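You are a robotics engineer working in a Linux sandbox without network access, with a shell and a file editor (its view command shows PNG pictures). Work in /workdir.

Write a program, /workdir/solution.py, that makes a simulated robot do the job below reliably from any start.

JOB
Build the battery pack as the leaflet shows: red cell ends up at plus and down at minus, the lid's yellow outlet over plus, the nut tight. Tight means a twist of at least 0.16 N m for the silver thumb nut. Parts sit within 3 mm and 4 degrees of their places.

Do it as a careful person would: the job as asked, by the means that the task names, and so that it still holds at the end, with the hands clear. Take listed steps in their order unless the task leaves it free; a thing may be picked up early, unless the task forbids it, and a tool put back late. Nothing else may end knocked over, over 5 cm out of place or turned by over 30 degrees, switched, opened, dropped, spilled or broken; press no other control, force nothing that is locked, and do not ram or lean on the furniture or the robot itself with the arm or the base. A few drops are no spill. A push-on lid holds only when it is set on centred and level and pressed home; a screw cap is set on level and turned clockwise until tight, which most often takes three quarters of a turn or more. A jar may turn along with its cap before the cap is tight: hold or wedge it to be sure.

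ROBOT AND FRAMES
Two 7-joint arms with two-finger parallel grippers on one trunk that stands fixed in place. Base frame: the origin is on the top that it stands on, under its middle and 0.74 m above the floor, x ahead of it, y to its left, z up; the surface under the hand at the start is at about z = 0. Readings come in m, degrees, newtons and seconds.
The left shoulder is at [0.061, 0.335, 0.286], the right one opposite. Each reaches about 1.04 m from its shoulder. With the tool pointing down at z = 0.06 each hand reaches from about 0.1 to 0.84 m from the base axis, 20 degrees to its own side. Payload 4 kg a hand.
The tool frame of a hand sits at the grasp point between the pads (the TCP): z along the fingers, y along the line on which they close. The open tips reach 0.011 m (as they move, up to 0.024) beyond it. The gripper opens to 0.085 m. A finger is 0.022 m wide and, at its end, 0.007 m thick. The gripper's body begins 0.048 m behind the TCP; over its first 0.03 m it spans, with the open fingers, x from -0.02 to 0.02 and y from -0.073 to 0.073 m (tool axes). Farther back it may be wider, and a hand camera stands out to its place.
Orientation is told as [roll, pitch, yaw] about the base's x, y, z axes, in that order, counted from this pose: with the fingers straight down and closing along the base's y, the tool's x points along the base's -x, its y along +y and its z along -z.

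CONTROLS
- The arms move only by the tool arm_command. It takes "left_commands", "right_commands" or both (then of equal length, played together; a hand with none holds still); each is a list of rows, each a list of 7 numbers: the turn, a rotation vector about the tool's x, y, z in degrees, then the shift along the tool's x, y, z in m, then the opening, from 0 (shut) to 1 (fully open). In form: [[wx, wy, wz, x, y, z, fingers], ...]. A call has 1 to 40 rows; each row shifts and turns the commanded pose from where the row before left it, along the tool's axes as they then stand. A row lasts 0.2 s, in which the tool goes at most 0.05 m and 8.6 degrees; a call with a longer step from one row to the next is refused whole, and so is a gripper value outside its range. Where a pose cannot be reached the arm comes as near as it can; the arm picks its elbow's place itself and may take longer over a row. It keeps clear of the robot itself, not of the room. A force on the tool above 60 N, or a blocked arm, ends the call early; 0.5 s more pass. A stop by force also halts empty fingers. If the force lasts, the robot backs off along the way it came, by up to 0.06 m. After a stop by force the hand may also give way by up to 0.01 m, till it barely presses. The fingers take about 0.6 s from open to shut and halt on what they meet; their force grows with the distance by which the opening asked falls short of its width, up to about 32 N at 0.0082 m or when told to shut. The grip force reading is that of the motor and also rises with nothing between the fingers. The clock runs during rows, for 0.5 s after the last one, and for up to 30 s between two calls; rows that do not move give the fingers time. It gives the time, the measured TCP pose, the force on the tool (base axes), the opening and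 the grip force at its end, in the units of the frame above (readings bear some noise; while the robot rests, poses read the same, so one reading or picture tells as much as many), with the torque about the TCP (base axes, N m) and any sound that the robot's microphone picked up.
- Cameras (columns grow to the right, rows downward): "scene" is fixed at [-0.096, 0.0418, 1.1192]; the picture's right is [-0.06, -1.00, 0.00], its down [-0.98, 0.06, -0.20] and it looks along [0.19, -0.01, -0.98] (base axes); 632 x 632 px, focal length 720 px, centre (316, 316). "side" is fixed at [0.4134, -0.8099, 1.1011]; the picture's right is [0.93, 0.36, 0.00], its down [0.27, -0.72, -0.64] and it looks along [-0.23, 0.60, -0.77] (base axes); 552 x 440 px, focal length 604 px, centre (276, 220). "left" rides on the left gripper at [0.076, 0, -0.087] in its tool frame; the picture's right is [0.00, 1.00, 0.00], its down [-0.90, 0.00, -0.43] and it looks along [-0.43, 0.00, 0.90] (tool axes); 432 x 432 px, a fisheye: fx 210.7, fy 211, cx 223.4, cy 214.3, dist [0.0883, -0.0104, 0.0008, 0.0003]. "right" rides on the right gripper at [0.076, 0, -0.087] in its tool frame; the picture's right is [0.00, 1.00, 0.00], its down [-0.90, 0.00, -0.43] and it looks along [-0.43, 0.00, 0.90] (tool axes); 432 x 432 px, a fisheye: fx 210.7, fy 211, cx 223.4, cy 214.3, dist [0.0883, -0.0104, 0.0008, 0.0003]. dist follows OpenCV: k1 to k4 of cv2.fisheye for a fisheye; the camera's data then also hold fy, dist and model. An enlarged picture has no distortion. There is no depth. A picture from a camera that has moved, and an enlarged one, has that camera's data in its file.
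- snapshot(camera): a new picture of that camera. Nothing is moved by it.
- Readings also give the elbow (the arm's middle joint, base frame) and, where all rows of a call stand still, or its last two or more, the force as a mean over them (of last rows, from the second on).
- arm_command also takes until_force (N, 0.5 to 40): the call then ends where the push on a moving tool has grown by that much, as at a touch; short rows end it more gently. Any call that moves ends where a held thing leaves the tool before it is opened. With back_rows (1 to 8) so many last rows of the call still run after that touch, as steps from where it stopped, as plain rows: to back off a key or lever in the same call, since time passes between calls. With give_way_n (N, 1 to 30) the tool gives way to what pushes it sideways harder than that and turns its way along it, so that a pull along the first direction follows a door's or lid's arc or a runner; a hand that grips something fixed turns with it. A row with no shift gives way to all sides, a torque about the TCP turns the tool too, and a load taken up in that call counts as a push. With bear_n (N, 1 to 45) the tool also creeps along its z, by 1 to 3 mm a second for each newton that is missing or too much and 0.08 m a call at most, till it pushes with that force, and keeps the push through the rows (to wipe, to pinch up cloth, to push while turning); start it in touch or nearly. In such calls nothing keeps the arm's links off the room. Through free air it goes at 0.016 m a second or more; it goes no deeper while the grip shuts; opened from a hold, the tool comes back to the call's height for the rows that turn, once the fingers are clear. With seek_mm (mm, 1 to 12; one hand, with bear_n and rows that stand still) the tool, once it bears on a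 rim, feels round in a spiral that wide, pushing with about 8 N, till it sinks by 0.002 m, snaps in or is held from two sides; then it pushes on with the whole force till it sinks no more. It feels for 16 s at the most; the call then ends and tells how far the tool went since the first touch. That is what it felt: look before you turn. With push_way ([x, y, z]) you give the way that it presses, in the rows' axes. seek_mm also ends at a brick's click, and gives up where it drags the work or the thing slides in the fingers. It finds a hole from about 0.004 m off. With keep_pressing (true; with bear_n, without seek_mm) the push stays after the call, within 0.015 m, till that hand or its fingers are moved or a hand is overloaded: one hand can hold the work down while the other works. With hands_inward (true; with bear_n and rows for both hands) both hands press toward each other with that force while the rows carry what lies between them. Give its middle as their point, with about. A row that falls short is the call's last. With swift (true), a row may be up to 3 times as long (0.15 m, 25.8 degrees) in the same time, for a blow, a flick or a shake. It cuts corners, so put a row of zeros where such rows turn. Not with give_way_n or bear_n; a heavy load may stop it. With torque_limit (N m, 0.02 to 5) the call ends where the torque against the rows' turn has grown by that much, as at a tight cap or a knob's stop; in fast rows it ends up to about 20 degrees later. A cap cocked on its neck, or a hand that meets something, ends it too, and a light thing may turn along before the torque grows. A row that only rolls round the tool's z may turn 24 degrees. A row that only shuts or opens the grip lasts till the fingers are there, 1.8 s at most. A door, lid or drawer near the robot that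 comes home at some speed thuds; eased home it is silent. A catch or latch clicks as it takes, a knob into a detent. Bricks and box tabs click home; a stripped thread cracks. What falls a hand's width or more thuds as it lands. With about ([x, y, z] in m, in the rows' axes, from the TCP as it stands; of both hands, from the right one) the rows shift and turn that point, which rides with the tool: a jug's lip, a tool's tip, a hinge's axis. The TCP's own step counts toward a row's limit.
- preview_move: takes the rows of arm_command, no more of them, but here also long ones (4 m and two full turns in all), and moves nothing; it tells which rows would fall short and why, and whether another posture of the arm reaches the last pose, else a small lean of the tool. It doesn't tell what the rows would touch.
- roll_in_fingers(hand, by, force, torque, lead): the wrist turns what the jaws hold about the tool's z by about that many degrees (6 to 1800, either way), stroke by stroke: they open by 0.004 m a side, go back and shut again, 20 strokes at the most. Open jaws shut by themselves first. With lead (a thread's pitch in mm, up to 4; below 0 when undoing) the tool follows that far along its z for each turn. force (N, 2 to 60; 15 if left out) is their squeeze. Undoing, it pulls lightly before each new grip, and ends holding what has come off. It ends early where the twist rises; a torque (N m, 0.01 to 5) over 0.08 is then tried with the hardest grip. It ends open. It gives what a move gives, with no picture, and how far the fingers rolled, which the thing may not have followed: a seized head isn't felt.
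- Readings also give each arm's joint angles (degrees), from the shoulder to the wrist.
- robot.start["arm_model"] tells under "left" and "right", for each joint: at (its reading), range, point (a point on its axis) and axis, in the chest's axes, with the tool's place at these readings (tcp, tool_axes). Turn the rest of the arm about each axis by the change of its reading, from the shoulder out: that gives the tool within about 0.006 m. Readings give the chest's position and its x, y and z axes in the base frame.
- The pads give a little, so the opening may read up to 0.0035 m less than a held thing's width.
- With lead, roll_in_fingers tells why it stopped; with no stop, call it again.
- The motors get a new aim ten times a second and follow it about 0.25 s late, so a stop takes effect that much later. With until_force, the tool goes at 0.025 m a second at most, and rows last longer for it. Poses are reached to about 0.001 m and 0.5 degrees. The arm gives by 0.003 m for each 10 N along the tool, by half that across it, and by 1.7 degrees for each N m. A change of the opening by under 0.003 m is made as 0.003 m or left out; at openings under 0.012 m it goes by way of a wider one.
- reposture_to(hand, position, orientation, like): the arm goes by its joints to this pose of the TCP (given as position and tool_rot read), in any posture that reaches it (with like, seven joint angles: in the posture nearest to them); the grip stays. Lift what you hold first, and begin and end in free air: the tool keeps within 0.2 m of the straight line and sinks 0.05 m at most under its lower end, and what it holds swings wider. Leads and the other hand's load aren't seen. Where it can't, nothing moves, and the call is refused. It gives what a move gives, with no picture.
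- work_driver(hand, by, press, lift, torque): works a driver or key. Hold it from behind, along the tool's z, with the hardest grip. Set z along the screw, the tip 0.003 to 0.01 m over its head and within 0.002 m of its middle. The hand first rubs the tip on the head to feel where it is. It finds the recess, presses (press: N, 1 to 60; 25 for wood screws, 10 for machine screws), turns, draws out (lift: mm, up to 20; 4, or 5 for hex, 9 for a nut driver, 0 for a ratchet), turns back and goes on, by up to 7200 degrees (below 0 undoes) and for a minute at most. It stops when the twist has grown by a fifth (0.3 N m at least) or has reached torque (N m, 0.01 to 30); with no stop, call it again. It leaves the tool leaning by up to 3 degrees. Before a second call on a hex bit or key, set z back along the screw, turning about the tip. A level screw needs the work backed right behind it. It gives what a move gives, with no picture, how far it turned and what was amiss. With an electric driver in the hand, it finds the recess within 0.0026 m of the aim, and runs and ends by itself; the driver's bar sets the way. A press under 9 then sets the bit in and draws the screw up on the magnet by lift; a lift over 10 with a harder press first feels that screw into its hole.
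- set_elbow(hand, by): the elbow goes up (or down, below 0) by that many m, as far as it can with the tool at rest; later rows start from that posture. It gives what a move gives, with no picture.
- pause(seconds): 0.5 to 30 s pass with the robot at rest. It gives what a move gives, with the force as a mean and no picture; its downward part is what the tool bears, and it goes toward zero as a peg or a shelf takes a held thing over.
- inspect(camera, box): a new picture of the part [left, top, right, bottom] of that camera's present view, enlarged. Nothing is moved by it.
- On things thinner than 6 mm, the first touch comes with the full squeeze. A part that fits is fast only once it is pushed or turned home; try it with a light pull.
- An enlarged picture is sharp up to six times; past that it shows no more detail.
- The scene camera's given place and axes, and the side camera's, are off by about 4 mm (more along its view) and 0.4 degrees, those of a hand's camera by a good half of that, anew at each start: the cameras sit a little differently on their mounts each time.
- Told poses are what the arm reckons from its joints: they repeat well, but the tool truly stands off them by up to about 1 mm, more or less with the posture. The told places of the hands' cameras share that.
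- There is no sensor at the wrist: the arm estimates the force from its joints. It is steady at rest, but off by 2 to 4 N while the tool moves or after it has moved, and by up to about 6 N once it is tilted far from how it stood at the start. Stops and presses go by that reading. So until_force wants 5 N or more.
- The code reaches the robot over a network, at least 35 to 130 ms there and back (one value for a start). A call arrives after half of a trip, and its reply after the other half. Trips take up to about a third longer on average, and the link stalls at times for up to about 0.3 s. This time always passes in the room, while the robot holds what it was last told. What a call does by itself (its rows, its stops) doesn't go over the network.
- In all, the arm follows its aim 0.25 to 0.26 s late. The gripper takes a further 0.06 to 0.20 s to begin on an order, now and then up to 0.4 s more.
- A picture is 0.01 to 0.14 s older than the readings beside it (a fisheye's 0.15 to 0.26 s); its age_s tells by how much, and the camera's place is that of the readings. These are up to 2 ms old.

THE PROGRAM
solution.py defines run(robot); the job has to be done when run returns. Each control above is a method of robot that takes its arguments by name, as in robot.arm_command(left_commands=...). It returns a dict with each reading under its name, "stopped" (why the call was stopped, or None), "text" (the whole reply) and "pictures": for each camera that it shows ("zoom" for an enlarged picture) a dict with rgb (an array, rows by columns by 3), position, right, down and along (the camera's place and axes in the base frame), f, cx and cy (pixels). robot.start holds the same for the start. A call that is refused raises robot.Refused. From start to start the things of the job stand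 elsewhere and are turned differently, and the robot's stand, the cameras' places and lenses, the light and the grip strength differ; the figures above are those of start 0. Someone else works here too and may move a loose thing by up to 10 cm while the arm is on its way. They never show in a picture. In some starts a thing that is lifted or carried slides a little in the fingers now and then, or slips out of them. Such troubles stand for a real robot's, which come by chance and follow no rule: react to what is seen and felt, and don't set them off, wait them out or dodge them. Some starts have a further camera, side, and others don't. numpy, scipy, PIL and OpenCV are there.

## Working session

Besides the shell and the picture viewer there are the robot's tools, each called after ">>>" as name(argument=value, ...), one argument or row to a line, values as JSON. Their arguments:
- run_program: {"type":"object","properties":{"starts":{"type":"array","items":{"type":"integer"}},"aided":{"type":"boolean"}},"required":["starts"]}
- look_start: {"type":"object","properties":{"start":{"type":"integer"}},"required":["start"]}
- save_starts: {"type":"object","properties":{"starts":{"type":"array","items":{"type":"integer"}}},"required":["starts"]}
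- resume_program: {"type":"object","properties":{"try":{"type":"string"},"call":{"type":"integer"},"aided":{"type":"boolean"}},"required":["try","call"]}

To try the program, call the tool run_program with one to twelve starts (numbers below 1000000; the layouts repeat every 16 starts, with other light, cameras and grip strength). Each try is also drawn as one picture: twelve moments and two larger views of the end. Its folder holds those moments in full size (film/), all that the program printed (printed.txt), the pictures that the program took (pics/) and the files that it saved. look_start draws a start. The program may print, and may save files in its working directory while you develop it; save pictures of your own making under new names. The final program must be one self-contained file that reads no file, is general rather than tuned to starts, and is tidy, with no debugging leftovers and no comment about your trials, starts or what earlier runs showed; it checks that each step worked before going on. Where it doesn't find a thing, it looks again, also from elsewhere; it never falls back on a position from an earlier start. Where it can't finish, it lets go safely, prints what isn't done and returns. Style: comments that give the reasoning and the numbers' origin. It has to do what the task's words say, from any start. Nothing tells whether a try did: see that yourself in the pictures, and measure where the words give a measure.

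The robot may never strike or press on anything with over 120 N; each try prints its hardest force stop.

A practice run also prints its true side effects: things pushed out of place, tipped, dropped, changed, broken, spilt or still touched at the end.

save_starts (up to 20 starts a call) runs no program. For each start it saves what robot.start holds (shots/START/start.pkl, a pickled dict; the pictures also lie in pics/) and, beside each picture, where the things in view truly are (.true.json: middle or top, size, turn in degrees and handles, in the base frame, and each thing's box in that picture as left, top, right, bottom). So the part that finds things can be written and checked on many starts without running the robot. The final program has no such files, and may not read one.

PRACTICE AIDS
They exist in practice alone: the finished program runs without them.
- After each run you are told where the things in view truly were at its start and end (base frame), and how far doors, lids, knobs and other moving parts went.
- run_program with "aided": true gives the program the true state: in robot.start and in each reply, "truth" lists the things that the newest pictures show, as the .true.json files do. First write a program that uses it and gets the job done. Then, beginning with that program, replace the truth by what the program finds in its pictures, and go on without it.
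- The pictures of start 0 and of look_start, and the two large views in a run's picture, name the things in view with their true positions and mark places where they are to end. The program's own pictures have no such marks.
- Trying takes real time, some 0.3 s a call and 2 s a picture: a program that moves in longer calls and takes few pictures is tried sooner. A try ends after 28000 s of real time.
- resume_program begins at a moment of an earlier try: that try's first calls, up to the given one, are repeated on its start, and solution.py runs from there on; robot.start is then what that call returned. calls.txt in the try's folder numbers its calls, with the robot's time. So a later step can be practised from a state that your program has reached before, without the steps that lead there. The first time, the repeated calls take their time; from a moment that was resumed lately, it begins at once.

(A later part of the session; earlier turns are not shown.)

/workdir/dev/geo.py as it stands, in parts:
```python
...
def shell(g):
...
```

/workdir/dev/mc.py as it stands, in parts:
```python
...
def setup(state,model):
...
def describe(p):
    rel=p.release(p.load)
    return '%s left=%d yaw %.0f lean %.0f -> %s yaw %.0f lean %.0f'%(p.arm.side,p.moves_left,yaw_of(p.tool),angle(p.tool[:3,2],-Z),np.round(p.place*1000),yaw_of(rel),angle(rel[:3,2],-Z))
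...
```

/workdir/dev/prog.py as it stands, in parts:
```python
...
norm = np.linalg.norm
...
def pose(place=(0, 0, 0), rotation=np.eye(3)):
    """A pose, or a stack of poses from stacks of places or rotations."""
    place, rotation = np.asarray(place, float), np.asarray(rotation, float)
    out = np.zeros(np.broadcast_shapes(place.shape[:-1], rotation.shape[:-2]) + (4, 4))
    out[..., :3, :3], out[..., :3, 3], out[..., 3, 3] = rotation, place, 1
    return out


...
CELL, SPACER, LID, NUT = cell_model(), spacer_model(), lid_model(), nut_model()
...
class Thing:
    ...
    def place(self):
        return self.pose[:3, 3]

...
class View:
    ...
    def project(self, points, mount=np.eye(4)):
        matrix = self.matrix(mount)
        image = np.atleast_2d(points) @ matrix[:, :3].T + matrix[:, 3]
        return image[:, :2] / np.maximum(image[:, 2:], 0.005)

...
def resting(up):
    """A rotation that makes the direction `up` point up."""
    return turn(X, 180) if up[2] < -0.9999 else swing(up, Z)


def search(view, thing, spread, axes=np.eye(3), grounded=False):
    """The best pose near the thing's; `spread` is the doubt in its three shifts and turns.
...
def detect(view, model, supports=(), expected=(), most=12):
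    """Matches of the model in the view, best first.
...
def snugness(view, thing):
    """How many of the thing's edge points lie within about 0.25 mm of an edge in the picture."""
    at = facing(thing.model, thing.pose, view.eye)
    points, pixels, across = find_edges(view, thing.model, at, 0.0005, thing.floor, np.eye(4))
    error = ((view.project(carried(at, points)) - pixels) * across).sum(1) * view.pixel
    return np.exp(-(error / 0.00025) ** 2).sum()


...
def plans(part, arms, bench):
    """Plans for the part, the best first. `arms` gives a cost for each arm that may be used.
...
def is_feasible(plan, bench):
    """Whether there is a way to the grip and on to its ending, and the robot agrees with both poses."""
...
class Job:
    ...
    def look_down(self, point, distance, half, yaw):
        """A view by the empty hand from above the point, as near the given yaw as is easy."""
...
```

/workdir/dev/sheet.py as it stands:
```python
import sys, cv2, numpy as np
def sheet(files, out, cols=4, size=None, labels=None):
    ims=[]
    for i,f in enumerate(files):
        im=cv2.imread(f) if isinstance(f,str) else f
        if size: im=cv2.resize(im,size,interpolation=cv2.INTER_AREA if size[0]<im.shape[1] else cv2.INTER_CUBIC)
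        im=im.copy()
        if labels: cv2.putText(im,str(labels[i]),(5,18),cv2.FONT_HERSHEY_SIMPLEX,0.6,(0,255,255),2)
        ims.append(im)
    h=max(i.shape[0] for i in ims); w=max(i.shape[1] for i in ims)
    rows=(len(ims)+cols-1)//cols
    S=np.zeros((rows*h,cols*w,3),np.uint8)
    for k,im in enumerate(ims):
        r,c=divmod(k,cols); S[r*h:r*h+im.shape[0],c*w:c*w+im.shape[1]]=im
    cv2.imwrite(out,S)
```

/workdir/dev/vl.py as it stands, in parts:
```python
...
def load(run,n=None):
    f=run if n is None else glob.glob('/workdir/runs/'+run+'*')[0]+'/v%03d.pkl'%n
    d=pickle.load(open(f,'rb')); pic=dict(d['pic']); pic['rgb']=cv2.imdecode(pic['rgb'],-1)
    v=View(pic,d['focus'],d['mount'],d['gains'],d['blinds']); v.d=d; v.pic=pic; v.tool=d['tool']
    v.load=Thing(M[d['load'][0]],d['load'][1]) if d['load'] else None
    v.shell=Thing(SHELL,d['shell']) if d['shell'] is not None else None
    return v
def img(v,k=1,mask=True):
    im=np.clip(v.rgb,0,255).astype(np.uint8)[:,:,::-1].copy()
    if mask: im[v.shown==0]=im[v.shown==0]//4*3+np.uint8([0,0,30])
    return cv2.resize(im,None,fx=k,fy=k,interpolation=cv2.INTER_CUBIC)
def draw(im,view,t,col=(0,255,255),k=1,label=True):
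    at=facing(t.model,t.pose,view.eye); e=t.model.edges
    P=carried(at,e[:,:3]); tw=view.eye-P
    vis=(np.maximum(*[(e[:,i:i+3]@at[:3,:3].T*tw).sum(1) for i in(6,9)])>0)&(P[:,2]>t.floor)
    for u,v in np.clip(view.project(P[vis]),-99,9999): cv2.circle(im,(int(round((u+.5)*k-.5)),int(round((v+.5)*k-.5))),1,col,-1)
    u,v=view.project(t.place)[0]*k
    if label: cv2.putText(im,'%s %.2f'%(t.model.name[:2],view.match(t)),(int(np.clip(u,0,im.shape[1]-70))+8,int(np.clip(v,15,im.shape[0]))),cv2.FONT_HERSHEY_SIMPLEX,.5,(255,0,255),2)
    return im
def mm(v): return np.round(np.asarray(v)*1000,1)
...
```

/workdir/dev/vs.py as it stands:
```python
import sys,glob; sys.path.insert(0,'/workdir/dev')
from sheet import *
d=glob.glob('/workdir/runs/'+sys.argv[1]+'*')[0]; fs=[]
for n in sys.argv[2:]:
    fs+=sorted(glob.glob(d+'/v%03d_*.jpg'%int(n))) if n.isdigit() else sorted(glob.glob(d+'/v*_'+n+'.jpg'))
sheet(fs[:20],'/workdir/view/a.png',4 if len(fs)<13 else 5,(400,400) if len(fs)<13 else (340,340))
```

>>> run_program(
  starts=[9,14,3,6,8,1,10,12],
  aided=true,
)

```text
start 9: the program ran to its end; ended at 3465 s after 1961 calls; force stops 0; side effects: none; picture: runs/046_start9/film.png
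truly, at the start (base frame, m): 
truly, at the end (base frame, m): green cell middle [0.249, -0.388, 0.043], turned -123.0 degrees; green cell middle [0.249, -0.412, 0.043], turned -93.0 degrees; green cell middle [0.249, -0.447, 0.043], turned -34.0 degrees; green cell middle [0.249, -0.472, 0.043], turned -31.0 degrees; blue cell spacer middle [0.249, -0.43, 0.062], turned -90.0 degrees; black contact lid middle [0.249, -0.43, 0.083], turned -91.0 degrees; silver thumb nut middle [0.172, -0.327, 0.013], turned -93.0 degrees; ball bearing middle [0.324, 0.51, 0.024], turned -90.0 degrees; gold shaft nut middle [0.324, 0.46, 0.028], turned 90.0 degrees; wooden cell rack middle [0.239, -0.202, 0.015], turned -96.0 degrees; bearing peg board middle [0.324, 0.46, 0.013], turned -90.0 degrees; ball bearing middle [0.324, 0.41, 0.024], turned -90.0 degrees; red motor bell middle [0.229, 0.4, 0.024], turned -70.0 degrees; wound stator middle [0.229, 0.08, 0.016], turned -90.0 degrees
Setback: DROPPED cell
Setback: DROPPED spacer
Setback: DROPPED lid
Setback: the nut slipped out of the fingers
Setback: no nut is where one seemed to be
Setback: no nut is where one seemed to be
Setback: no nut is where one seemed to be
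Setback: no nut is where one seemed to be
Setback: no nut is where one seemed to be
Setback: no nut is where one seemed to be
Setback: the nut is nowhere to be seen
Setback: the nut is nowhere to be seen
Setback: no nut is where one seemed to be
Setback: no nut is where one seemed to be
Setback: no nut is where one seemed to be
Setback: no nut is where one seemed to be
Setback: no nut is where one seemed to be
Setback: no nut is where one seemed to be
Setback: no nut is where one seemed to be
Not done: 1 x nut not in place; the nut not tightened

start 14: the program ran to its end; ended at 2940 s after 1479 calls; force stops 0; side effects: none; picture: runs/046_start14/film.png
truly, at the start (base frame, m): green cell middle [0.298, -0.371, 0.035], turned -147.0 degrees; green cell middle [0.242, -0.295, 0.041], turned 88.0 degrees; green cell middle [0.311, -0.5, 0.035], turned -155.0 degrees; green cell middle [0.237, -0.433, 0.041], turned 88.0 degrees; blue cell spacer middle [0.069, -0.738, 0.006], turned -113.0 degrees; black contact lid middle [0.325, -0.704, 0.011], turned -73.0 degrees; silver thumb nut middle [0.275, -0.569, 0.008], turned -132.0 degrees; leaflet middle [0.488, 0.04, 0.133], turned -90.0 degrees; leaflet middle [0.509, -0.596, 0.133], turned -92.0 degrees; white pack shell middle [0.199, -0.58, 0.049], turned -90.0 degrees; wooden cell rack middle [0.24, -0.364, 0.015], turned -92.0 degrees
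truly, at the end (base frame, m): green cell middle [0.199, -0.538, 0.043], turned 134.0 degrees; green cell middle [0.2, -0.562, 0.043], turned -99.0 degrees; green cell middle [0.199, -0.597, 0.043], turned 150.0 degrees; green cell middle [0.199, -0.622, 0.043], turned 30.0 degrees; blue cell spacer middle [0.199, -0.58, 0.062], turned -90.0 degrees; black contact lid middle [0.234, -0.631, 0.017], turned -98.0 degrees; silver thumb nut middle [0.275, -0.569, 0.008], turned -132.0 degrees; leaflet middle [0.488, 0.04, 0.133], turned -90.0 degrees; wound stator middle [0.179, -0.07, 0.016], turned -90.0 degrees; ball bearing middle [0.274, 0.36, 0.024], turned -90.0 degrees; spring clamp middle [0.481, 0.589, 0.013], turned 125.0 degrees; gold shaft nut middle [0.274, 0.31, 0.028], turned 90.0 degrees; bearing peg board middle [0.274, 0.31, 0.013], turned -90.0 degrees; wooden cell rack middle [0.239, -0.37, 0.015], turned -92.0 degrees
Setback: DROPPED cell
Setback: DROPPED spacer
Setback: the spacer slipped out of the fingers
Setback: DROPPED lid
Setback: no lid is where one seemed to be
Setback: no lid is where one seemed to be
Setback: no lid is where one seemed to be
Setback: no lid is where one seemed to be
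Setback: the lid is nowhere to be seen
Setback: no lid is where one seemed to be
Setback: the lid could not be taken where it lay
Setback: no lid is where one seemed to be
Setback: no lid is where one seemed to be
Setback: the lid is nowhere to be seen
Setback: no lid is where one seemed to be
Setback: no lid is where one seemed to be
Setback: no lid is where one seemed to be
Setback: no lid is where one seemed to be
Setback: no lid is where one seemed to be
Setback: the lid is no longer where it was
Not done: 1 x lid not in place; 1 x nut not in place; the nut not tightened

start 3: the program ran to its end; ended at 1049 s after 585 calls; force stops 0; side effects: none; picture: runs/046_start3/film.png
truly, at the start (base frame, m): 
truly, at the end (base frame, m): green cell middle [0.199, -0.538, 0.043], turned 45.0 degrees; green cell middle [0.199, -0.622, 0.043], turned -18.0 degrees; green cell middle [0.199, -0.597, 0.043], turned -152.0 degrees; green cell middle [0.199, -0.563, 0.043], turned 14.0 degrees; blue cell spacer middle [0.199, -0.58, 0.062], turned -90.0 degrees; black contact lid middle [0.199, -0.58, 0.083], turned -90.0 degrees; silver thumb nut middle [0.199, -0.58, 0.099], turned -93.0 degrees; leaflet middle [0.488, 0.04, 0.133], turned -90.0 degrees; wound stator middle [0.179, -0.07, 0.016], turned -90.0 degrees; ball bearing middle [0.274, 0.36, 0.024], turned -90.0 degrees; spring clamp middle [0.481, 0.589, 0.013], turned 125.0 degrees; gold shaft nut middle [0.274, 0.31, 0.028], turned 90.0 degrees; wooden cell rack middle [0.231, -0.342, 0.015], turned -98.0 degrees; bearing peg board middle [0.274, 0.31, 0.013], turned -90.0 degrees
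Setback: DROPPED cell
Setback: the hand met something at the cell
Setback: the hand met something at the cell
Setback: the hand met something at the cell
Setback: the hand met something at the cell
Setback: the hand met something at the cell
Setback: DROPPED spacer
Setback: DROPPED lid
Setback: DROPPED nut
The pack is built and the nut is tight.

start 6: the program ran to its end; ended at 796 s after 455 calls; force stops 0; side effects: none; picture: runs/046_start6/film.png
truly, at the start (base frame, m): green cell middle [0.366, -0.44, 0.041], turned 105.0 degrees; green cell middle [0.354, -0.395, 0.041], turned 105.0 degrees; green cell middle [0.37, -0.335, 0.035], turned -103.0 degrees; green cell middle [0.39, -0.528, 0.041], turned 105.0 degrees; blue cell spacer middle [0.338, -0.658, 0.006], turned -119.0 degrees; black contact lid middle [0.41, -0.834, 0.011], turned -44.0 degrees; silver thumb nut middle [0.223, -0.387, 0.008], turned -2.0 degrees; leaflet middle [0.538, 0.09, 0.133], turned -90.0 degrees; wound stator middle [0.229, -0.02, 0.016], turned -90.0 degrees; white pack shell middle [0.249, -0.53, 0.049], turned -90.0 degrees; ball bearing middle [0.324, 0.31, 0.024], turned -90.0 degrees; red motor bell middle [0.229, 0.3, 0.024], turned -70.0 degrees; wooden cell rack middle [0.372, -0.462, 0.015], turned -75.0 degrees; gold shaft nut middle [0.324, 0.36, 0.028], turned 90.0 degrees
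truly, at the end (base frame, m): green cell middle [0.249, -0.548, 0.043], turned 65.0 degrees; green cell middle [0.25, -0.513, 0.043], turned 20.0 degrees; green cell middle [0.249, -0.488, 0.043], turned 17.0 degrees; green cell middle [0.249, -0.572, 0.043], turned 32.0 degrees; blue cell spacer middle [0.249, -0.53, 0.062], turned 90.0 degrees; black contact lid middle [0.249, -0.53, 0.083], turned -90.0 degrees; silver thumb nut middle [0.249, -0.53, 0.099], turned -58.0 degrees; wound stator middle [0.229, -0.02, 0.016], turned -90.0 degrees; ball bearing middle [0.324, 0.41, 0.024], turned -90.0 degrees; gold shaft nut middle [0.324, 0.36, 0.028], turned 90.0 degrees; bearing peg board middle [0.324, 0.36, 0.013], turned -90.0 degrees; leaflet middle [0.538, 0.09, 0.133], turned -90.0 degrees; ball bearing middle [0.324, 0.31, 0.024], turned -90.0 degrees; spring clamp middle [0.531, 0.639, 0.013], turned 125.0 degrees; red motor bell middle [0.229, 0.3, 0.024], turned -70.0 degrees
Setback: DROPPED cell
Setback: DROPPED spacer
Setback: DROPPED lid
Setback: DROPPED nut
The pack is built and the nut is tight.

start 8: the program ran to its end; ended at 932 s after 525 calls; force stops 0; side effects: none; picture: runs/046_start8/film.png
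truly, at the start (base frame, m): green cell middle [0.471, -0.35, 0.035], turned -18.0 degrees; green cell middle [0.334, -0.261, 0.041], turned 90.0 degrees; green cell middle [0.426, -0.4, 0.035], turned 128.0 degrees; green cell middle [0.334, -0.399, 0.041], turned 90.0 degrees; blue cell spacer middle [0.231, -0.709, 0.006], turned -74.0 degrees; black contact lid middle [0.413, -0.727, 0.011], turned -149.0 degrees; silver thumb nut middle [0.249, -0.337, 0.008], turned 29.0 degrees; leaflet middle [0.611, -0.564, 0.133], turned -90.0 degrees; leaflet middle [0.588, 0.09, 0.133], turned -90.0 degrees; white pack shell middle [0.299, -0.53, 0.049], turned -90.0 degrees; wound stator middle [0.279, -0.02, 0.016], turned -90.0 degrees; wooden cell rack middle [0.334, -0.33, 0.015], turned -90.0 degrees
truly, at the end (base frame, m): green cell middle [0.299, -0.488, 0.043], turned -110.0 degrees; green cell middle [0.299, -0.572, 0.043], turned 3.0 degrees; green cell middle [0.3, -0.548, 0.043], turned 35.0 degrees; green cell middle [0.3, -0.513, 0.043], turned 10.0 degrees; blue cell spacer middle [0.3, -0.531, 0.062], turned -90.0 degrees; black contact lid middle [0.299, -0.53, 0.083], turned -90.0 degrees; silver thumb nut middle [0.299, -0.53, 0.099], turned -107.0 degrees; wound stator middle [0.279, -0.02, 0.016], turned -90.0 degrees; ball bearing middle [0.374, 0.41, 0.024], turned -90.0 degrees; gold shaft nut middle [0.374, 0.36, 0.028], turned 90.0 degrees; bearing peg board middle [0.374, 0.36, 0.013], turned -90.0 degrees; wooden cell rack middle [0.334, -0.33, 0.015], turned -90.0 degrees; ball bearing middle [0.374, 0.31, 0.024], turned -90.0 degrees; red motor bell middle [0.279, 0.3, 0.024], turned -70.0 degrees; leaflet middle [0.588, 0.09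, 0.133], turned -90.0 degrees
Setback: DROPPED cell
Setback: DROPPED spacer
Setback: DROPPED lid
Setback: DROPPED nut
The pack is built and the nut is tight.

start 1: the program ran to its end; ended at 982 s after 519 calls; force stops 0; side effects: none; picture: runs/046_start1/film.png
truly, at the start (base frame, m): 
truly, at the end (base frame, m): green cell middle [0.299, 0.062, 0.043], turned 169.0 degrees; green cell middle [0.299, -0.021, 0.043], turned -15.0 degrees; green cell middle [0.299, 0.003, 0.043], turned -126.0 degrees; green cell middle [0.299, 0.038, 0.043], turned 17.0 degrees; blue cell spacer middle [0.299, 0.021, 0.062], turned -90.0 degrees; black contact lid middle [0.299, 0.021, 0.083], turned -90.0 degrees; silver thumb nut middle [0.299, 0.021, 0.099], turned 107.0 degrees; wound stator middle [0.279, 0.53, 0.016], turned -90.0 degrees; leaflet middle [0.587, 0.64, 0.133], turned -90.0 degrees; red motor bell middle [0.279, 0.85, 0.024], turned -70.0 degrees
Setback: the cell slipped out of the fingers
Setback: DROPPED spacer
Setback: DROPPED lid
Setback: the nut is no longer where it was
Setback: the nut slipped out of the fingers
The pack is built and the nut is tight.

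start 10: the program ran to its end; ended at 1474 s after 757 calls; force stops 0; side effects: none; picture: runs/046_start10/film.png
truly, at the start (base frame, m): 
truly, at the end (base frame, m): green cell middle [0.249, 0.013, 0.043], turned 1.0 degrees; green cell middle [0.249, -0.072, 0.043], turned -120.0 degrees; green cell middle [0.249, -0.047, 0.043], turned -142.0 degrees; green cell middle [0.249, -0.012, 0.043], turned 173.0 degrees; blue cell spacer middle [0.249, -0.03, 0.062], turned -90.0 degrees; black contact lid middle [0.249, -0.03, 0.083], turned -90.0 degrees; silver thumb nut middle [0.053, -0.02, 0.01], turned 29.0 degrees; wound stator middle [0.229, 0.48, 0.016], turned -90.0 degrees; leaflet middle [0.537, 0.59, 0.133], turned -90.0 degrees; ball bearing middle [0.324, 0.81, 0.024], turned -90.0 degrees; red motor bell middle [0.229, 0.8, 0.024], turned -70.0 degrees; gold shaft nut middle [0.324, 0.86, 0.028], turned 90.0 degrees
Setback: the cell slipped out of the fingers
Setback: DROPPED cell
Setback: the cell slipped out of the fingers
Setback: DROPPED spacer
Setback: DROPPED lid
Setback: DROPPED nut
Setback: the nut could not be taken where it lay
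Setback: the nut could not be taken where it lay
Setback: the nut could not be taken where it lay
Setback: the nut could not be taken where it lay
Setback: the nut could not be taken where it lay
Setback: the nut could not be taken where it lay
Setback: the nut could not be taken where it lay
Setback: the nut could not be taken where it lay
Setback: the nut could not be taken where it lay
Setback: the nut could not be taken where it lay
Setback: the nut could not be taken where it lay
Not done: 1 x nut not in place; the nut not tightened

start 12: the program ran to its end; ended at 1328 s after 721 calls; force stops 0; side effects: none; picture: runs/046_start12/film.png
truly, at the start (base frame, m): green cell middle [0.202, 0.23, 0.035], turned 105.0 degrees; green cell middle [0.326, 0.281, 0.041], turned 96.0 degrees; green cell middle [0.439, 0.082, 0.035], turned -34.0 degrees; green cell middle [0.34, 0.144, 0.041], turned 96.0 degrees; blue cell spacer middle [0.227, -0.155, 0.006], turned -102.0 degrees; black contact lid middle [0.354, -0.22, 0.011], turned -88.0 degrees; silver thumb nut middle [0.145, 0.164, 0.008], turned -12.0 degrees; leaflet middle [0.61, -0.081, 0.133], turned -88.0 degrees; wooden cell rack middle [0.333, 0.213, 0.015], turned -84.0 degrees; wound stator middle [0.279, 0.53, 0.016], turned -90.0 degrees; white pack shell middle [0.299, 0.02, 0.049], turned -90.0 degrees; leaflet middle [0.587, 0.64, 0.133], turned -90.0 degrees
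truly, at the end (base frame, m): green cell middle [0.299, 0.062, 0.043], turned 163.0 degrees; green cell middle [0.299, 0.037, 0.043], turned 145.0 degrees; green cell middle [0.299, 0.002, 0.043], turned -98.0 degrees; green cell middle [0.299, -0.022, 0.043], turned 123.0 degrees; blue cell spacer middle [0.299, 0.02, 0.062], turned -90.0 degrees; black contact lid middle [0.299, 0.02, 0.083], turned -90.0 degrees; silver thumb nut middle [0.299, 0.02, 0.099], turned 108.0 degrees; wound stator middle [0.279, 0.53, 0.016], turned -90.0 degrees; leaflet middle [0.587, 0.64, 0.133], turned -90.0 degrees; red motor bell middle [0.279, 0.85, 0.024], turned -70.0 degrees
Setback: DROPPED cell
Setback: DROPPED spacer
Setback: the spacer slipped out of the fingers
Setback: the spacer slipped out of the fingers
Setback: there is no place to put the spacer
Setback: the spacer is no longer where it was
Setback: DROPPED lid
Setback: DROPPED nut
Setback: the nut is no longer where it was
Setback: the nut is no longer where it was
Setback: the nut is no longer where it was
Setback: the nut is no longer where it was
The pack is built and the nut is tight.
```

```bash
cd /workdir; grep -E "STEP|PLAN|SETBACK|refined|note v|text:|left the tool" runs/046_start9/log.txt | cut -c1-200 | sed -n '/nut slipped/,$p' | head -70; grep -B8 "nut slipped" runs/046_start9/log.txt | cut -c1-220
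```

```text
[584.3 c329 r295] SETBACK the nut slipped out of the fingers
[608.5 c342 r303]  note v56  
[608.5 c343 r305]  note v57  
[608.5 c344 r307]  note v58  
[608.5 c345 r308]  note v59  
[615.5 c348 r311]  note v60  
[622.0 c352 r314]  note v61 n0.88(170,-326,12) complete
[622.0 c352 r314] STEP filled [0, 1, 2, 3, 4, 5] loose l0.61(271,-174,14) n0.88(170,-326,12)
[628.5 c356 r317]  note v62  
[632.2 c359 r319]  note v63  
[639.3 c362 r322]  note v64  
[650.7 c365 r325]  note v65  
[650.7 c365 r325] SETBACK no nut is where one seemed to be
[660.8 c372 r330]  note v67  
[660.8 c373 r331]  note v68  
[660.8 c374 r333]  note v69  
[660.8 c375 r334]  note v70  
[670.0 c379 r338]  note v71  
[674.3 c382 r341]  note v72  
[680.8 c386 r345]  note v73  
[684.4 c389 r347]  note v74  
[690.6 c393 r351]  note v75  
[694.4 c396 r353]  note v76  
[703.4 c401 r357]  note v77 n0.73(446,34,12) complete
[703.4 c401 r357] STEP filled [0, 1, 2, 3, 4, 5] loose l0.61(271,-174,14) n0.73(446,34,12)
[712.0 c404 r360]  note v78  
[716.7 c408 r362]  note v79  
[733.2 c412 r367]  note v80 n0.71(453,-14,12) complete
[744.4 c417 r370]  note v81  
[744.4 c417 r370] SETBACK no nut is where one seemed to be
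[762.4 c427 r376]  note v83  
[762.4 c428 r378]  note v84  
[762.4 c429 r379]  note v85  
[762.4 c430 r381]  note v86  
[773.5 c435 r384]  note v87  
[777.6 c438 r386]  note v88  
[781.9 c441 r388]  note v89  
[785.4 c444 r390]  note v90  
[792.4 c448 r392]  note v91  
[797.5 c451 r395]  note v92  
[807.4 c456 r398]  note v93  
[811.5 c459 r400]  note v94 n0.73(446,35,12) complete
[811.5 c459 r400] STEP filled [0, 1, 2, 3, 4, 5] loose l0.61(271,-174,14) n0.73(446,35,12)
[816.8 c462 r402]  note v95  
[819.3 c465 r403]  note v96  
[827.6 c469 r406]  note v97  
[839.2 c473 r410]  note v98 n0.73(453,-14,12) complete
[839.2 c473 r410] SETBACK no nut is where one seemed to be
[854.7 c482 r415]  note v100  
[854.7 c483 r418]  note v101  
[854.7 c484 r421]  note v102  
[854.7 c485 r422]  note v103  
[861.7 c488 r424]  note v104  
[868.2 c492 r427]  note v105  
[874.7 c496 r430]  note v106  
[879.8 c499 r432]  note v107  
[888.5 c504 r435]  note v108  
[899.0 c509 r438]  note v109  
[908.0 c514 r441]  note v110 n0.70(446,30,12) complete
[908.0 c514 r441] STEP filled [0, 1, 2, 3, 4, 5] loose l0.61(271,-174,14) n0.70(446,30,12)
[913.1 c517 r443]  note v111  
[915.6 c520 r445]  note v112  
[923.9 c524 r448]  note v113  
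[935.4 c528 r451]  note v114 n0.72(446,-8,12) complete
[935.4 c528 r451] SETBACK no nut is where one seemed to be
[950.8 c537 r456]  note v116  
[950.8 c538 r458]  note v117  
[950.8 c539 r459]  note v118  
[950.8 c540 r460]  note v119  
[957.4 c543 r463]  note v120  
[507.7 c298 r270] STEP filled [0, 1, 2, 3, 4, 5] loose n0.84(170,-343,10) l0.61(271,-174,14)
[516.7 c301 r274]  note v50 n0.89(170,-343,10) complete
[528.1 c304 r277]  refined v50 nut m0.89 [ 170.4 -343.2   10.5] up[0. 0. 1.] b36.1 | true [0.17, -0.343, 0.008] tilt 0 yaw 147.0
[547.3 c312 r283]  note v52 n0.87(169,-344,10) complete
[561.5 c317 r288]  refined v52 nut m0.87 [ 167.6 -345.2    6.3] up[0. 0. 1.] b32.0 | true [0.17, -0.343, 0.008] tilt 0 yaw 147.0
[561.5 c319 r289] PLAN left nut left=1 pick yaw -164 lean 18 tw 82 z 27.5 -> [389.3 -70.3  10.5] yaw 120 lean 18 tw -7
[582.5 c329 r295]   stop: row 7 (left hand): the held thing left the tool; t [0.1708, -0.3441, 0.1391] F [-0.4, -1.2, 1.5] T [0.16, -0.06, -0.06] w 0.0
[582.5 c329 r295]   text: heard: thud
[584.3 c329 r295] SETBACK the nut slipped out of the fingers
```

```bash
cd /workdir; sed -n '/c298 r270/,/c319 r289/p' runs/046_start9/log.txt | cut -c1-260; python3 dev/vs.py 046_start9 50 52 61 62 63 64 65 57
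```

```text
[507.7 c298 r270]  seat v49 lid h=0.0 m0.68 | true [0.249, -0.43, 0.083] tilt 0 yaw -91.0
[507.7 c298 r270] STEP filled [0, 1, 2, 3, 4, 5] loose n0.84(170,-343,10) l0.61(271,-174,14)
[516.7 c301 r274]  note v50 n0.89(170,-343,10) complete
[528.1 c304 r277]  refined v50 nut m0.89 [ 170.4 -343.2   10.5] up[0. 0. 1.] b36.1 | true [0.17, -0.343, 0.008] tilt 0 yaw 147.0
[547.3 c312 r283]  note v52 n0.87(169,-344,10) complete
[561.5 c317 r288]  refined v52 nut m0.87 [ 167.6 -345.2    6.3] up[0. 0. 1.] b32.0 | true [0.17, -0.343, 0.008] tilt 0 yaw 147.0
[561.5 c319 r289] PLAN left nut left=1 pick yaw -164 lean 18 tw 82 z 27.5 -> [389.3 -70.3  10.5] yaw 120 lean 18 tw -7
```

View /workdir/view/a.png

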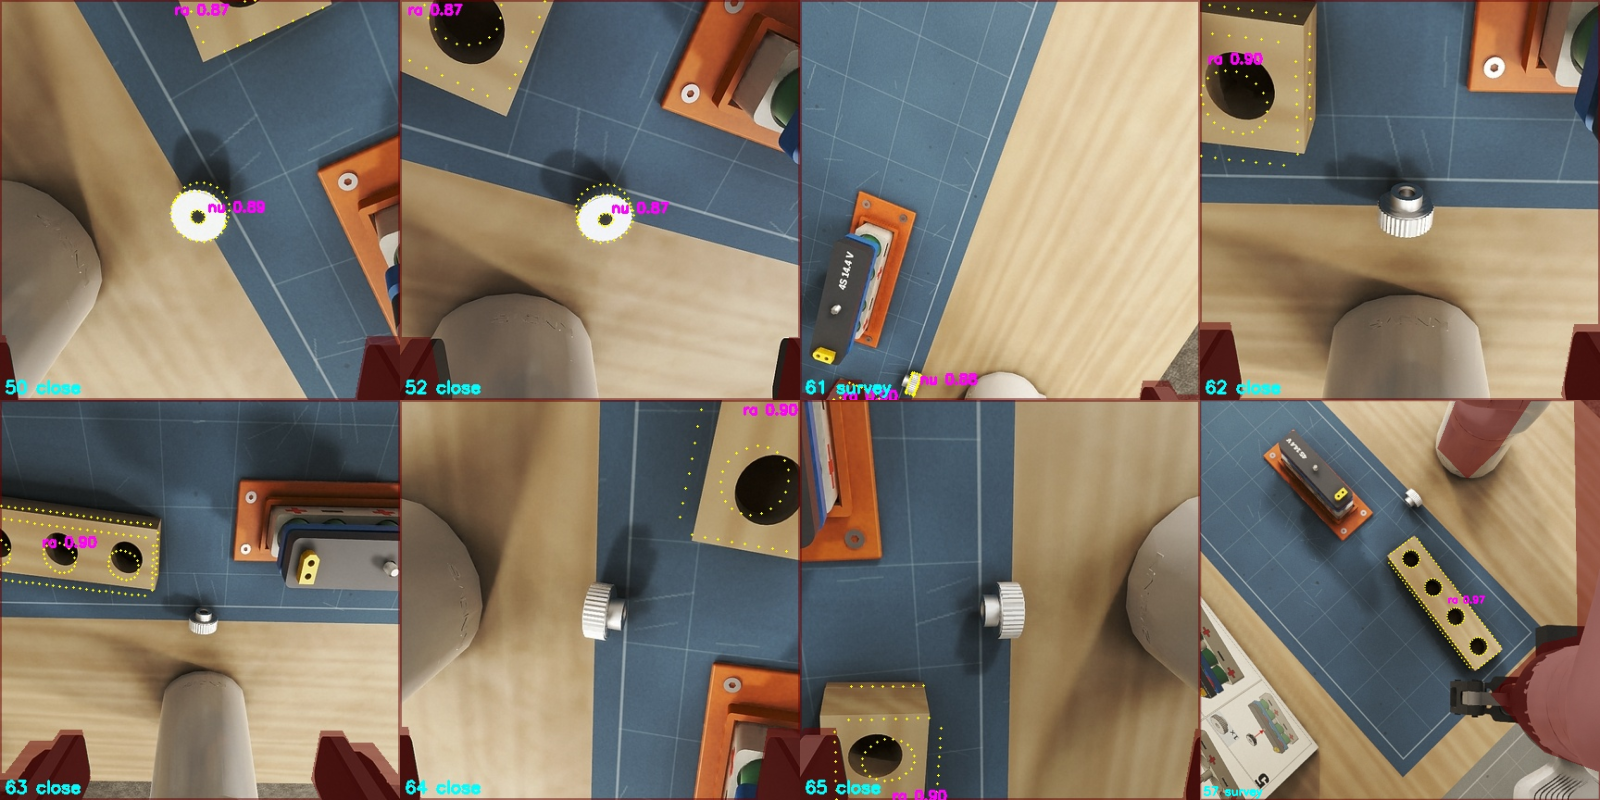

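```bash
cd /workdir; cat > dev/r10.py <<'E'
import sys; sys.path.insert(0,'/workdir/dev')
from vl import *
ims=[]
for n in (57,59,61,62,63,64,65):
    v=load('046_start9',n); p=np.array([.170,-.326,.012])
    c=detect(v,NUT,expected=[p],most=0)
    print(n,[(mm(t.place),np.round(t.up,2),round(float(t.match),2)) for t in c])
    for up,h in NUT.rests:
        t=search(v,Thing(NUT,pose([p[0],p[1],h],resting(up))),(0.004,0.004,0,0,0,180*(abs(up[2])<1)))
        print('    ',np.round(up,1),mm(t.place),'%.2f'%t.match,'snug %.0f'%snugness(v,t))
    if n>61:
        im=img(v,2); draw(im,v,c[0],k=2); u,w=(v.project(p)[0]*2).astype(int); ims.append(im[w-150:w+150,u-150:u+150])
cv2.imwrite('view/a.png',np.hstack(ims))
E
python3 dev/r10.py; cat > dev/r11.py <<'E'
import sys; sys.path.insert(0,'/workdir/dev')
import mc
from mc import *
run,call=sys.argv[1],int(sys.argv[2])
state=pickle.load(open(f'runs/{run}/state_{call}.pkl','rb')); mc.START=pickle.load(open(f'runs/{run}/start0.pkl','rb'))
fake,job=setup(state,NUT); b=job.bench
part=Thing(NUT,pose([.1704,-.3432,.0105])); b.loose=[part]
print(b.rack.place,[l.place for l in b.leaflets], b.shell.place)
arm=job.rig.arms[0]
job.look_down(part.place,.1,.085,0)
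for p in itertools.islice(plans(part,{arm:0},b),40):
    print('   %.1f'%p.cost,describe(p), bool(is_feasible(p,b)))
E
python3 dev/r11.py 046_start9 298
```

```text
57 [(array([ 173.6, -326.7,   12.3]), array([1., 0., 0.]), 0.59)]
     [0. 0. 1.] [ 173.4 -326.9   10.5] 0.26 snug 10
     [-0. -0. -1.] [ 173.7 -331.5    5.5] 0.23 snug 5
     [1. 0. 0.] [ 174.4 -327.4   12.3] 0.59 snug 20
     [0.7 0.  0.7] [ 171.3 -328.1   12.2] 0.35 snug 2
59 [(array([ 169. , -319.4,   12.2]), array([0.74, 0.  , 0.67]), 0.58)]
     [0. 0. 1.] [ 166.6 -321.    10.5] 0.31 snug 4
     [-0. -0. -1.] [ 169.4 -319.7    5.5] 0.30 snug 6
     [1. 0. 0.] [ 164.4 -323.8   12.3] 0.63 snug 14
     [0.7 0.  0.7] [ 168.9 -317.6   12.2] 0.57 snug 10
61 [(array([ 170.1, -326.4,   12.3]), array([1., 0., 0.]), 0.88)]
     [0. 0. 1.] [ 175.8 -326.1   10.5] 0.28 snug 3
     [-0. -0. -1.] [ 169.8 -324.1    5.5] 0.30 snug 11
     [1. 0. 0.] [ 170.1 -327.3   12.3] 0.88 snug 11
     [0.7 0.  0.7] [ 170.  -327.3   12.2] 0.39 snug 10
62 [(array([ 162. , -327.7,   12.2]), array([0.74, 0.  , 0.67]), 0.62)]
     [0. 0. 1.] [ 169.  -327.    10.5] 0.36 snug 13
     [-0. -0. -1.] [ 163.6 -328.1    5.5] 0.38 snug 20
     [1. 0. 0.] [ 170.8 -329.2   12.3] 0.51 snug 11
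     [0.7 0.  0.7] [ 162.  -327.7   12.2] 0.62 snug 9
63 [(array([ 169.9, -327.3,   12.3]), array([1., 0., 0.]), 0.69)]
     [0. 0. 1.] [ 170.8 -328.2   10.5] 0.27 snug 10
     [-0. -0. -1.] [ 166.4 -326.3    5.5] 0.33 snug 11
     [1. 0. 0.] [ 169.9 -327.1   12.3] 0.69 snug 18
     [0.7 0.  0.7] [ 164.3 -327.6   12.2] 0.46 snug 8
64 [(array([ 169.7, -327.2,   12.3]), array([1., 0., 0.]), 0.62)]
     [0. 0. 1.] [ 169.2 -328.8   10.5] 0.26 snug 9
     [-0. -0. -1.] [ 170.3 -330.8    5.5] 0.28 snug 13
     [1. 0. 0.] [ 169.6 -327.1   12.3] 0.62 snug 23
     [0.7 0.  0.7] [ 168.5 -328.2   12.2] 0.30 snug 7
65 [(array([ 169.9, -328. ,   12.3]), array([1., 0., 0.]), 0.63)]
     [0. 0. 1.] [ 169.7 -328.1   10.5] 0.29 snug 11
     [-0. -0. -1.] [ 168.2 -323.6    5.5] 0.27 snug 13
     [1. 0. 0.] [ 170.  -326.9   12.3] 0.66 snug 32
     [0.7 0.  0.7] [ 167.9 -327.4   12.2] 0.35 snug 9
[ 0.243 -0.202  0.015] [array([ 0.543, -0.396,  0.132])] [ 0.249 -0.43   0.034]Traceback (most recent call last):
  File "/workdir/dev/r11.py", line 10, in <module>
    job.look_down(part.place,.1,.085,0)
    ~~~~~~~~~~~~~^^^^^^^^^^^^^^^^^^^^^^
  File "/workdir/dev/prog.py", line 1670, in look_down
    if arm.opening < FULL_OPENING:
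       ^^^^^^^^^^^
AttributeError: 'NoneType' object has no attribute 'opening'
```

View /workdir/view/a.png

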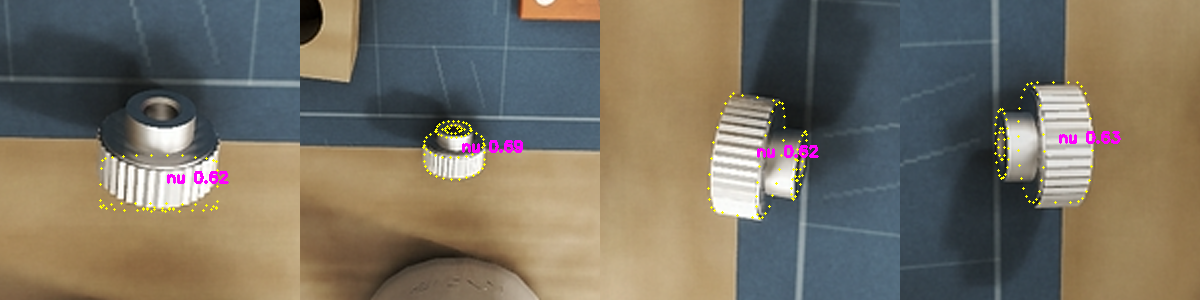

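```bash
cd /workdir; sed -i 's/^job.look_down/job.arm=arm; job.look_down/' dev/r11.py; python3 dev/r11.py 046_start9 298; cat > dev/r12.py <<'E'
"""collect close views taken while the nut was due: true-nut matches and best false matches"""
import sys,os; sys.path.insert(0,'/workdir/dev')
from vl import *
rows=[]
logs=sorted(glob.glob('/workdir/runs/0[2-4]*/log.txt'))[::-1]
for f in logs:
    d=os.path.dirname(f); due=False
    for l in open(f):
        if 'STEP' in l: due='[0, 1, 2, 3, 4, 5] ' in l
        m=re.search(r'note v(\d+)',l)
        if m and due and os.path.exists(d+'/v%03d_close.jpg'%int(m[1])): rows.append(d+'/v%03d.pkl'%int(m[1]))
print(len(rows)); pickle.dump(rows,open('/tmp/nutviews.pkl','wb'))
E
python3 dev/r12.py
```

```text
[ 0.243 -0.202  0.015] [array([ 0.543, -0.396,  0.132])] [ 0.249 -0.43   0.034]
315Traceback (most recent call last):
  File "/workdir/dev/r11.py", line 10, in <module>
    job.arm=arm; job.look_down(part.place,.1,.085,0)
                 ~~~~~~~~~~~~~^^^^^^^^^^^^^^^^^^^^^^
  File "/workdir/dev/prog.py", line 1682, in look_down
    return arm.camera.look(point, half)
           ~~~~~~~~~~~~~~~^^^^^^^^^^^^^
  File "/workdir/dev/prog.py", line 727, in look
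    return self.enlarged([*corner, *(corner + span)], focus)
           ~~~~~~~~~~~~~^^^^^^^^^^^^^^^^^^^^^^^^^^^^^^^^^^^^
  File "/workdir/dev/prog.py", line 736, in enlarged
    picture = self.robot.inspect(camera=self.name, box=[int(edge) for edge in box])["pictures"]["zoom"]
              ^^^^^^^^^^^^^^^^^^
AttributeError: 'Fake' object has no attribute 'inspect'
```

```bash
cd /workdir; sed -i 's/^job.arm=arm; /job.arm=arm; arm.camera.look=lambda f,h:0; /' dev/r11.py; python3 dev/r11.py 046_start9 298; cat > dev/r13.py <<'E'
import sys,os; sys.path.insert(0,'/workdir/dev')
from vl import *
rows=pickle.load(open('/tmp/nutviews.pkl','rb'))[int(sys.argv[1])::2]; out=[]
for f in rows:
    v=load(f); c=detect(v,NUT,expected=[v.focus],most=5)
    nuts=[q for q in v.d['truth'] or [] if 'thumb' in q['name']]
    for t in c:
        if t.match<.45: continue
        q=nuts[0] if nuts else None
        real=bool(q) and norm(q['centre'][:2]-t.place[:2])<.012
        out.append((f,t.pose,float(t.match),real,q and q['tilt'],v.d['truth'] is not None,norm(t.place[:2]-v.focus[:2]),snugness(v,t),v.pixel))
pickle.dump(out,open('/tmp/nut%s.pkl'%sys.argv[1],'wb'))
E
export OMP_NUM_THREADS=1 OPENBLAS_NUM_THREADS=1; python3 dev/r13.py 0 & python3 dev/r13.py 1; wait; python3 - <<'E'
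import pickle,numpy as np
R=pickle.load(open('/tmp/nut0.pkl','rb'))+pickle.load(open('/tmp/nut1.pkl','rb'))
R=[r for r in R if r[5]]
for name,sel in (('true upright',lambda r:r[3] and r[4]<20),('true upside',lambda r:r[3] and r[4]>160),('true rim',lambda r:r[3] and 75<r[4]<105),('true lean',lambda r:r[3] and 20<r[4]<75),('false flat',lambda r:not r[3] and abs(r[1][2,2])>.9),('false other',lambda r:not r[3] and abs(r[1][2,2])<.9)):
    m=np.sort([r[2] for r in R if sel(r)]); print(name,len(m),np.round(m,2) if len(m)<60 else np.round(np.percentile(m,[0,5,25,50,75,90,95,100]),2))
E
```

```text
[ 0.243 -0.202  0.015] [array([ 0.543, -0.396,  0.132])] [ 0.249 -0.43   0.034]
   43.2 right left=1 yaw -120 lean 35 -> [ 329. -610.   10.] yaw 120 lean 35 True
   43.2 right left=1 yaw -120 lean 35 -> [ 329. -610.   10.] yaw 150 lean 35 True
true upright 95 [0.71 0.84 0.9  0.92 0.94 0.95 0.95 0.96]
true upside 24 [0.5  0.54 0.57 0.58 0.82 0.82 0.82 0.83 0.83 0.84 0.84 0.85 0.86 0.86
 0.86 0.88 0.89 0.89 0.89 0.89 0.9  0.9  0.91 0.92]
true rim 42 [0.45 0.46 0.49 0.5  0.5  0.51 0.52 0.53 0.53 0.53 0.53 0.54 0.55 0.56
 0.58 0.59 0.59 0.59 0.6  0.62 0.62 0.63 0.63 0.63 0.64 0.65 0.65 0.67
 0.7  0.75 0.8  0.81 0.82 0.82 0.82 0.84 0.84 0.85 0.85 0.86 0.87 0.87]
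true lean 24 [0.61 0.62 0.63 0.74 0.81 0.84 0.85 0.85 0.85 0.89 0.89 0.9  0.92 0.96
 0.96 0.96 0.96 0.96 0.97 0.97 0.97 0.97 0.97 0.97]
false flat 0 []
false other 354 [0.45 0.46 0.5  0.55 0.61 0.67 0.71 0.77]
```

```bash
cd /workdir && ls dev dev/src && wc -l dev/src/* && cat dev/build.sh
```

```text
dev:
__pycache__
build.sh
col.py
debug.py
ed.py
g3.py
geo.py
geo2.py
kin.py
mc.py
mc2.sh
mcd.py
mcl.py
mcl2.sh
n1.py
n2.py
n3.py
n4.py
notight.py
p1.py
p2.py
p3.py
pk.py
prog.py
q1.py
q2.py
q3.py
q4.py
r1.py
r10.py
r11.py
r12.py
r13.py
r2.py
r3.py
r4.py
r5.py
r6.py
r7.py
r8.py
r9.py
res.py
s1.py
sheet.py
short.py
src
src_v1
src_v2
src_v3
src_v4
src_v5
t1.py
t2.py
t3.py
t4.py
t5.py
t6.py
t7.py
u1.py
u2.py
vl.py
vs.py
w1.py
w2.py
x_base.py
x_drop.py
x_helper.py
x_n1.py
x_n2.py
x_nut.py
x_perch.py
x_perch2.py
x_perch3.py
x_rp.py
x_rp2.py
x_rp3.py
xlib.py

dev/src:
00_head.py
10_models.py
20_vision.py
30_arm.py
40_bench.py
50_plan.py
60_job.py
    86 dev/src/00_head.py
   232 dev/src/10_models.py
   423 dev/src/20_vision.py
   396 dev/src/30_arm.py
   136 dev/src/40_bench.py
   263 dev/src/50_plan.py
   529 dev/src/60_job.py
  2065 total
#!/bin/bash
# concatenates the parts; with an argument, appends that dev file (overrides for experiments)
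cd /workdir
cat dev/src/*.py > dev/prog.py
if [ "$1" = "lib" ]; then exit 0; fi
if [ -n "$1" ]; then cat dev/prog.py "$@" > solution.py; else cp dev/prog.py solution.py; fi
```

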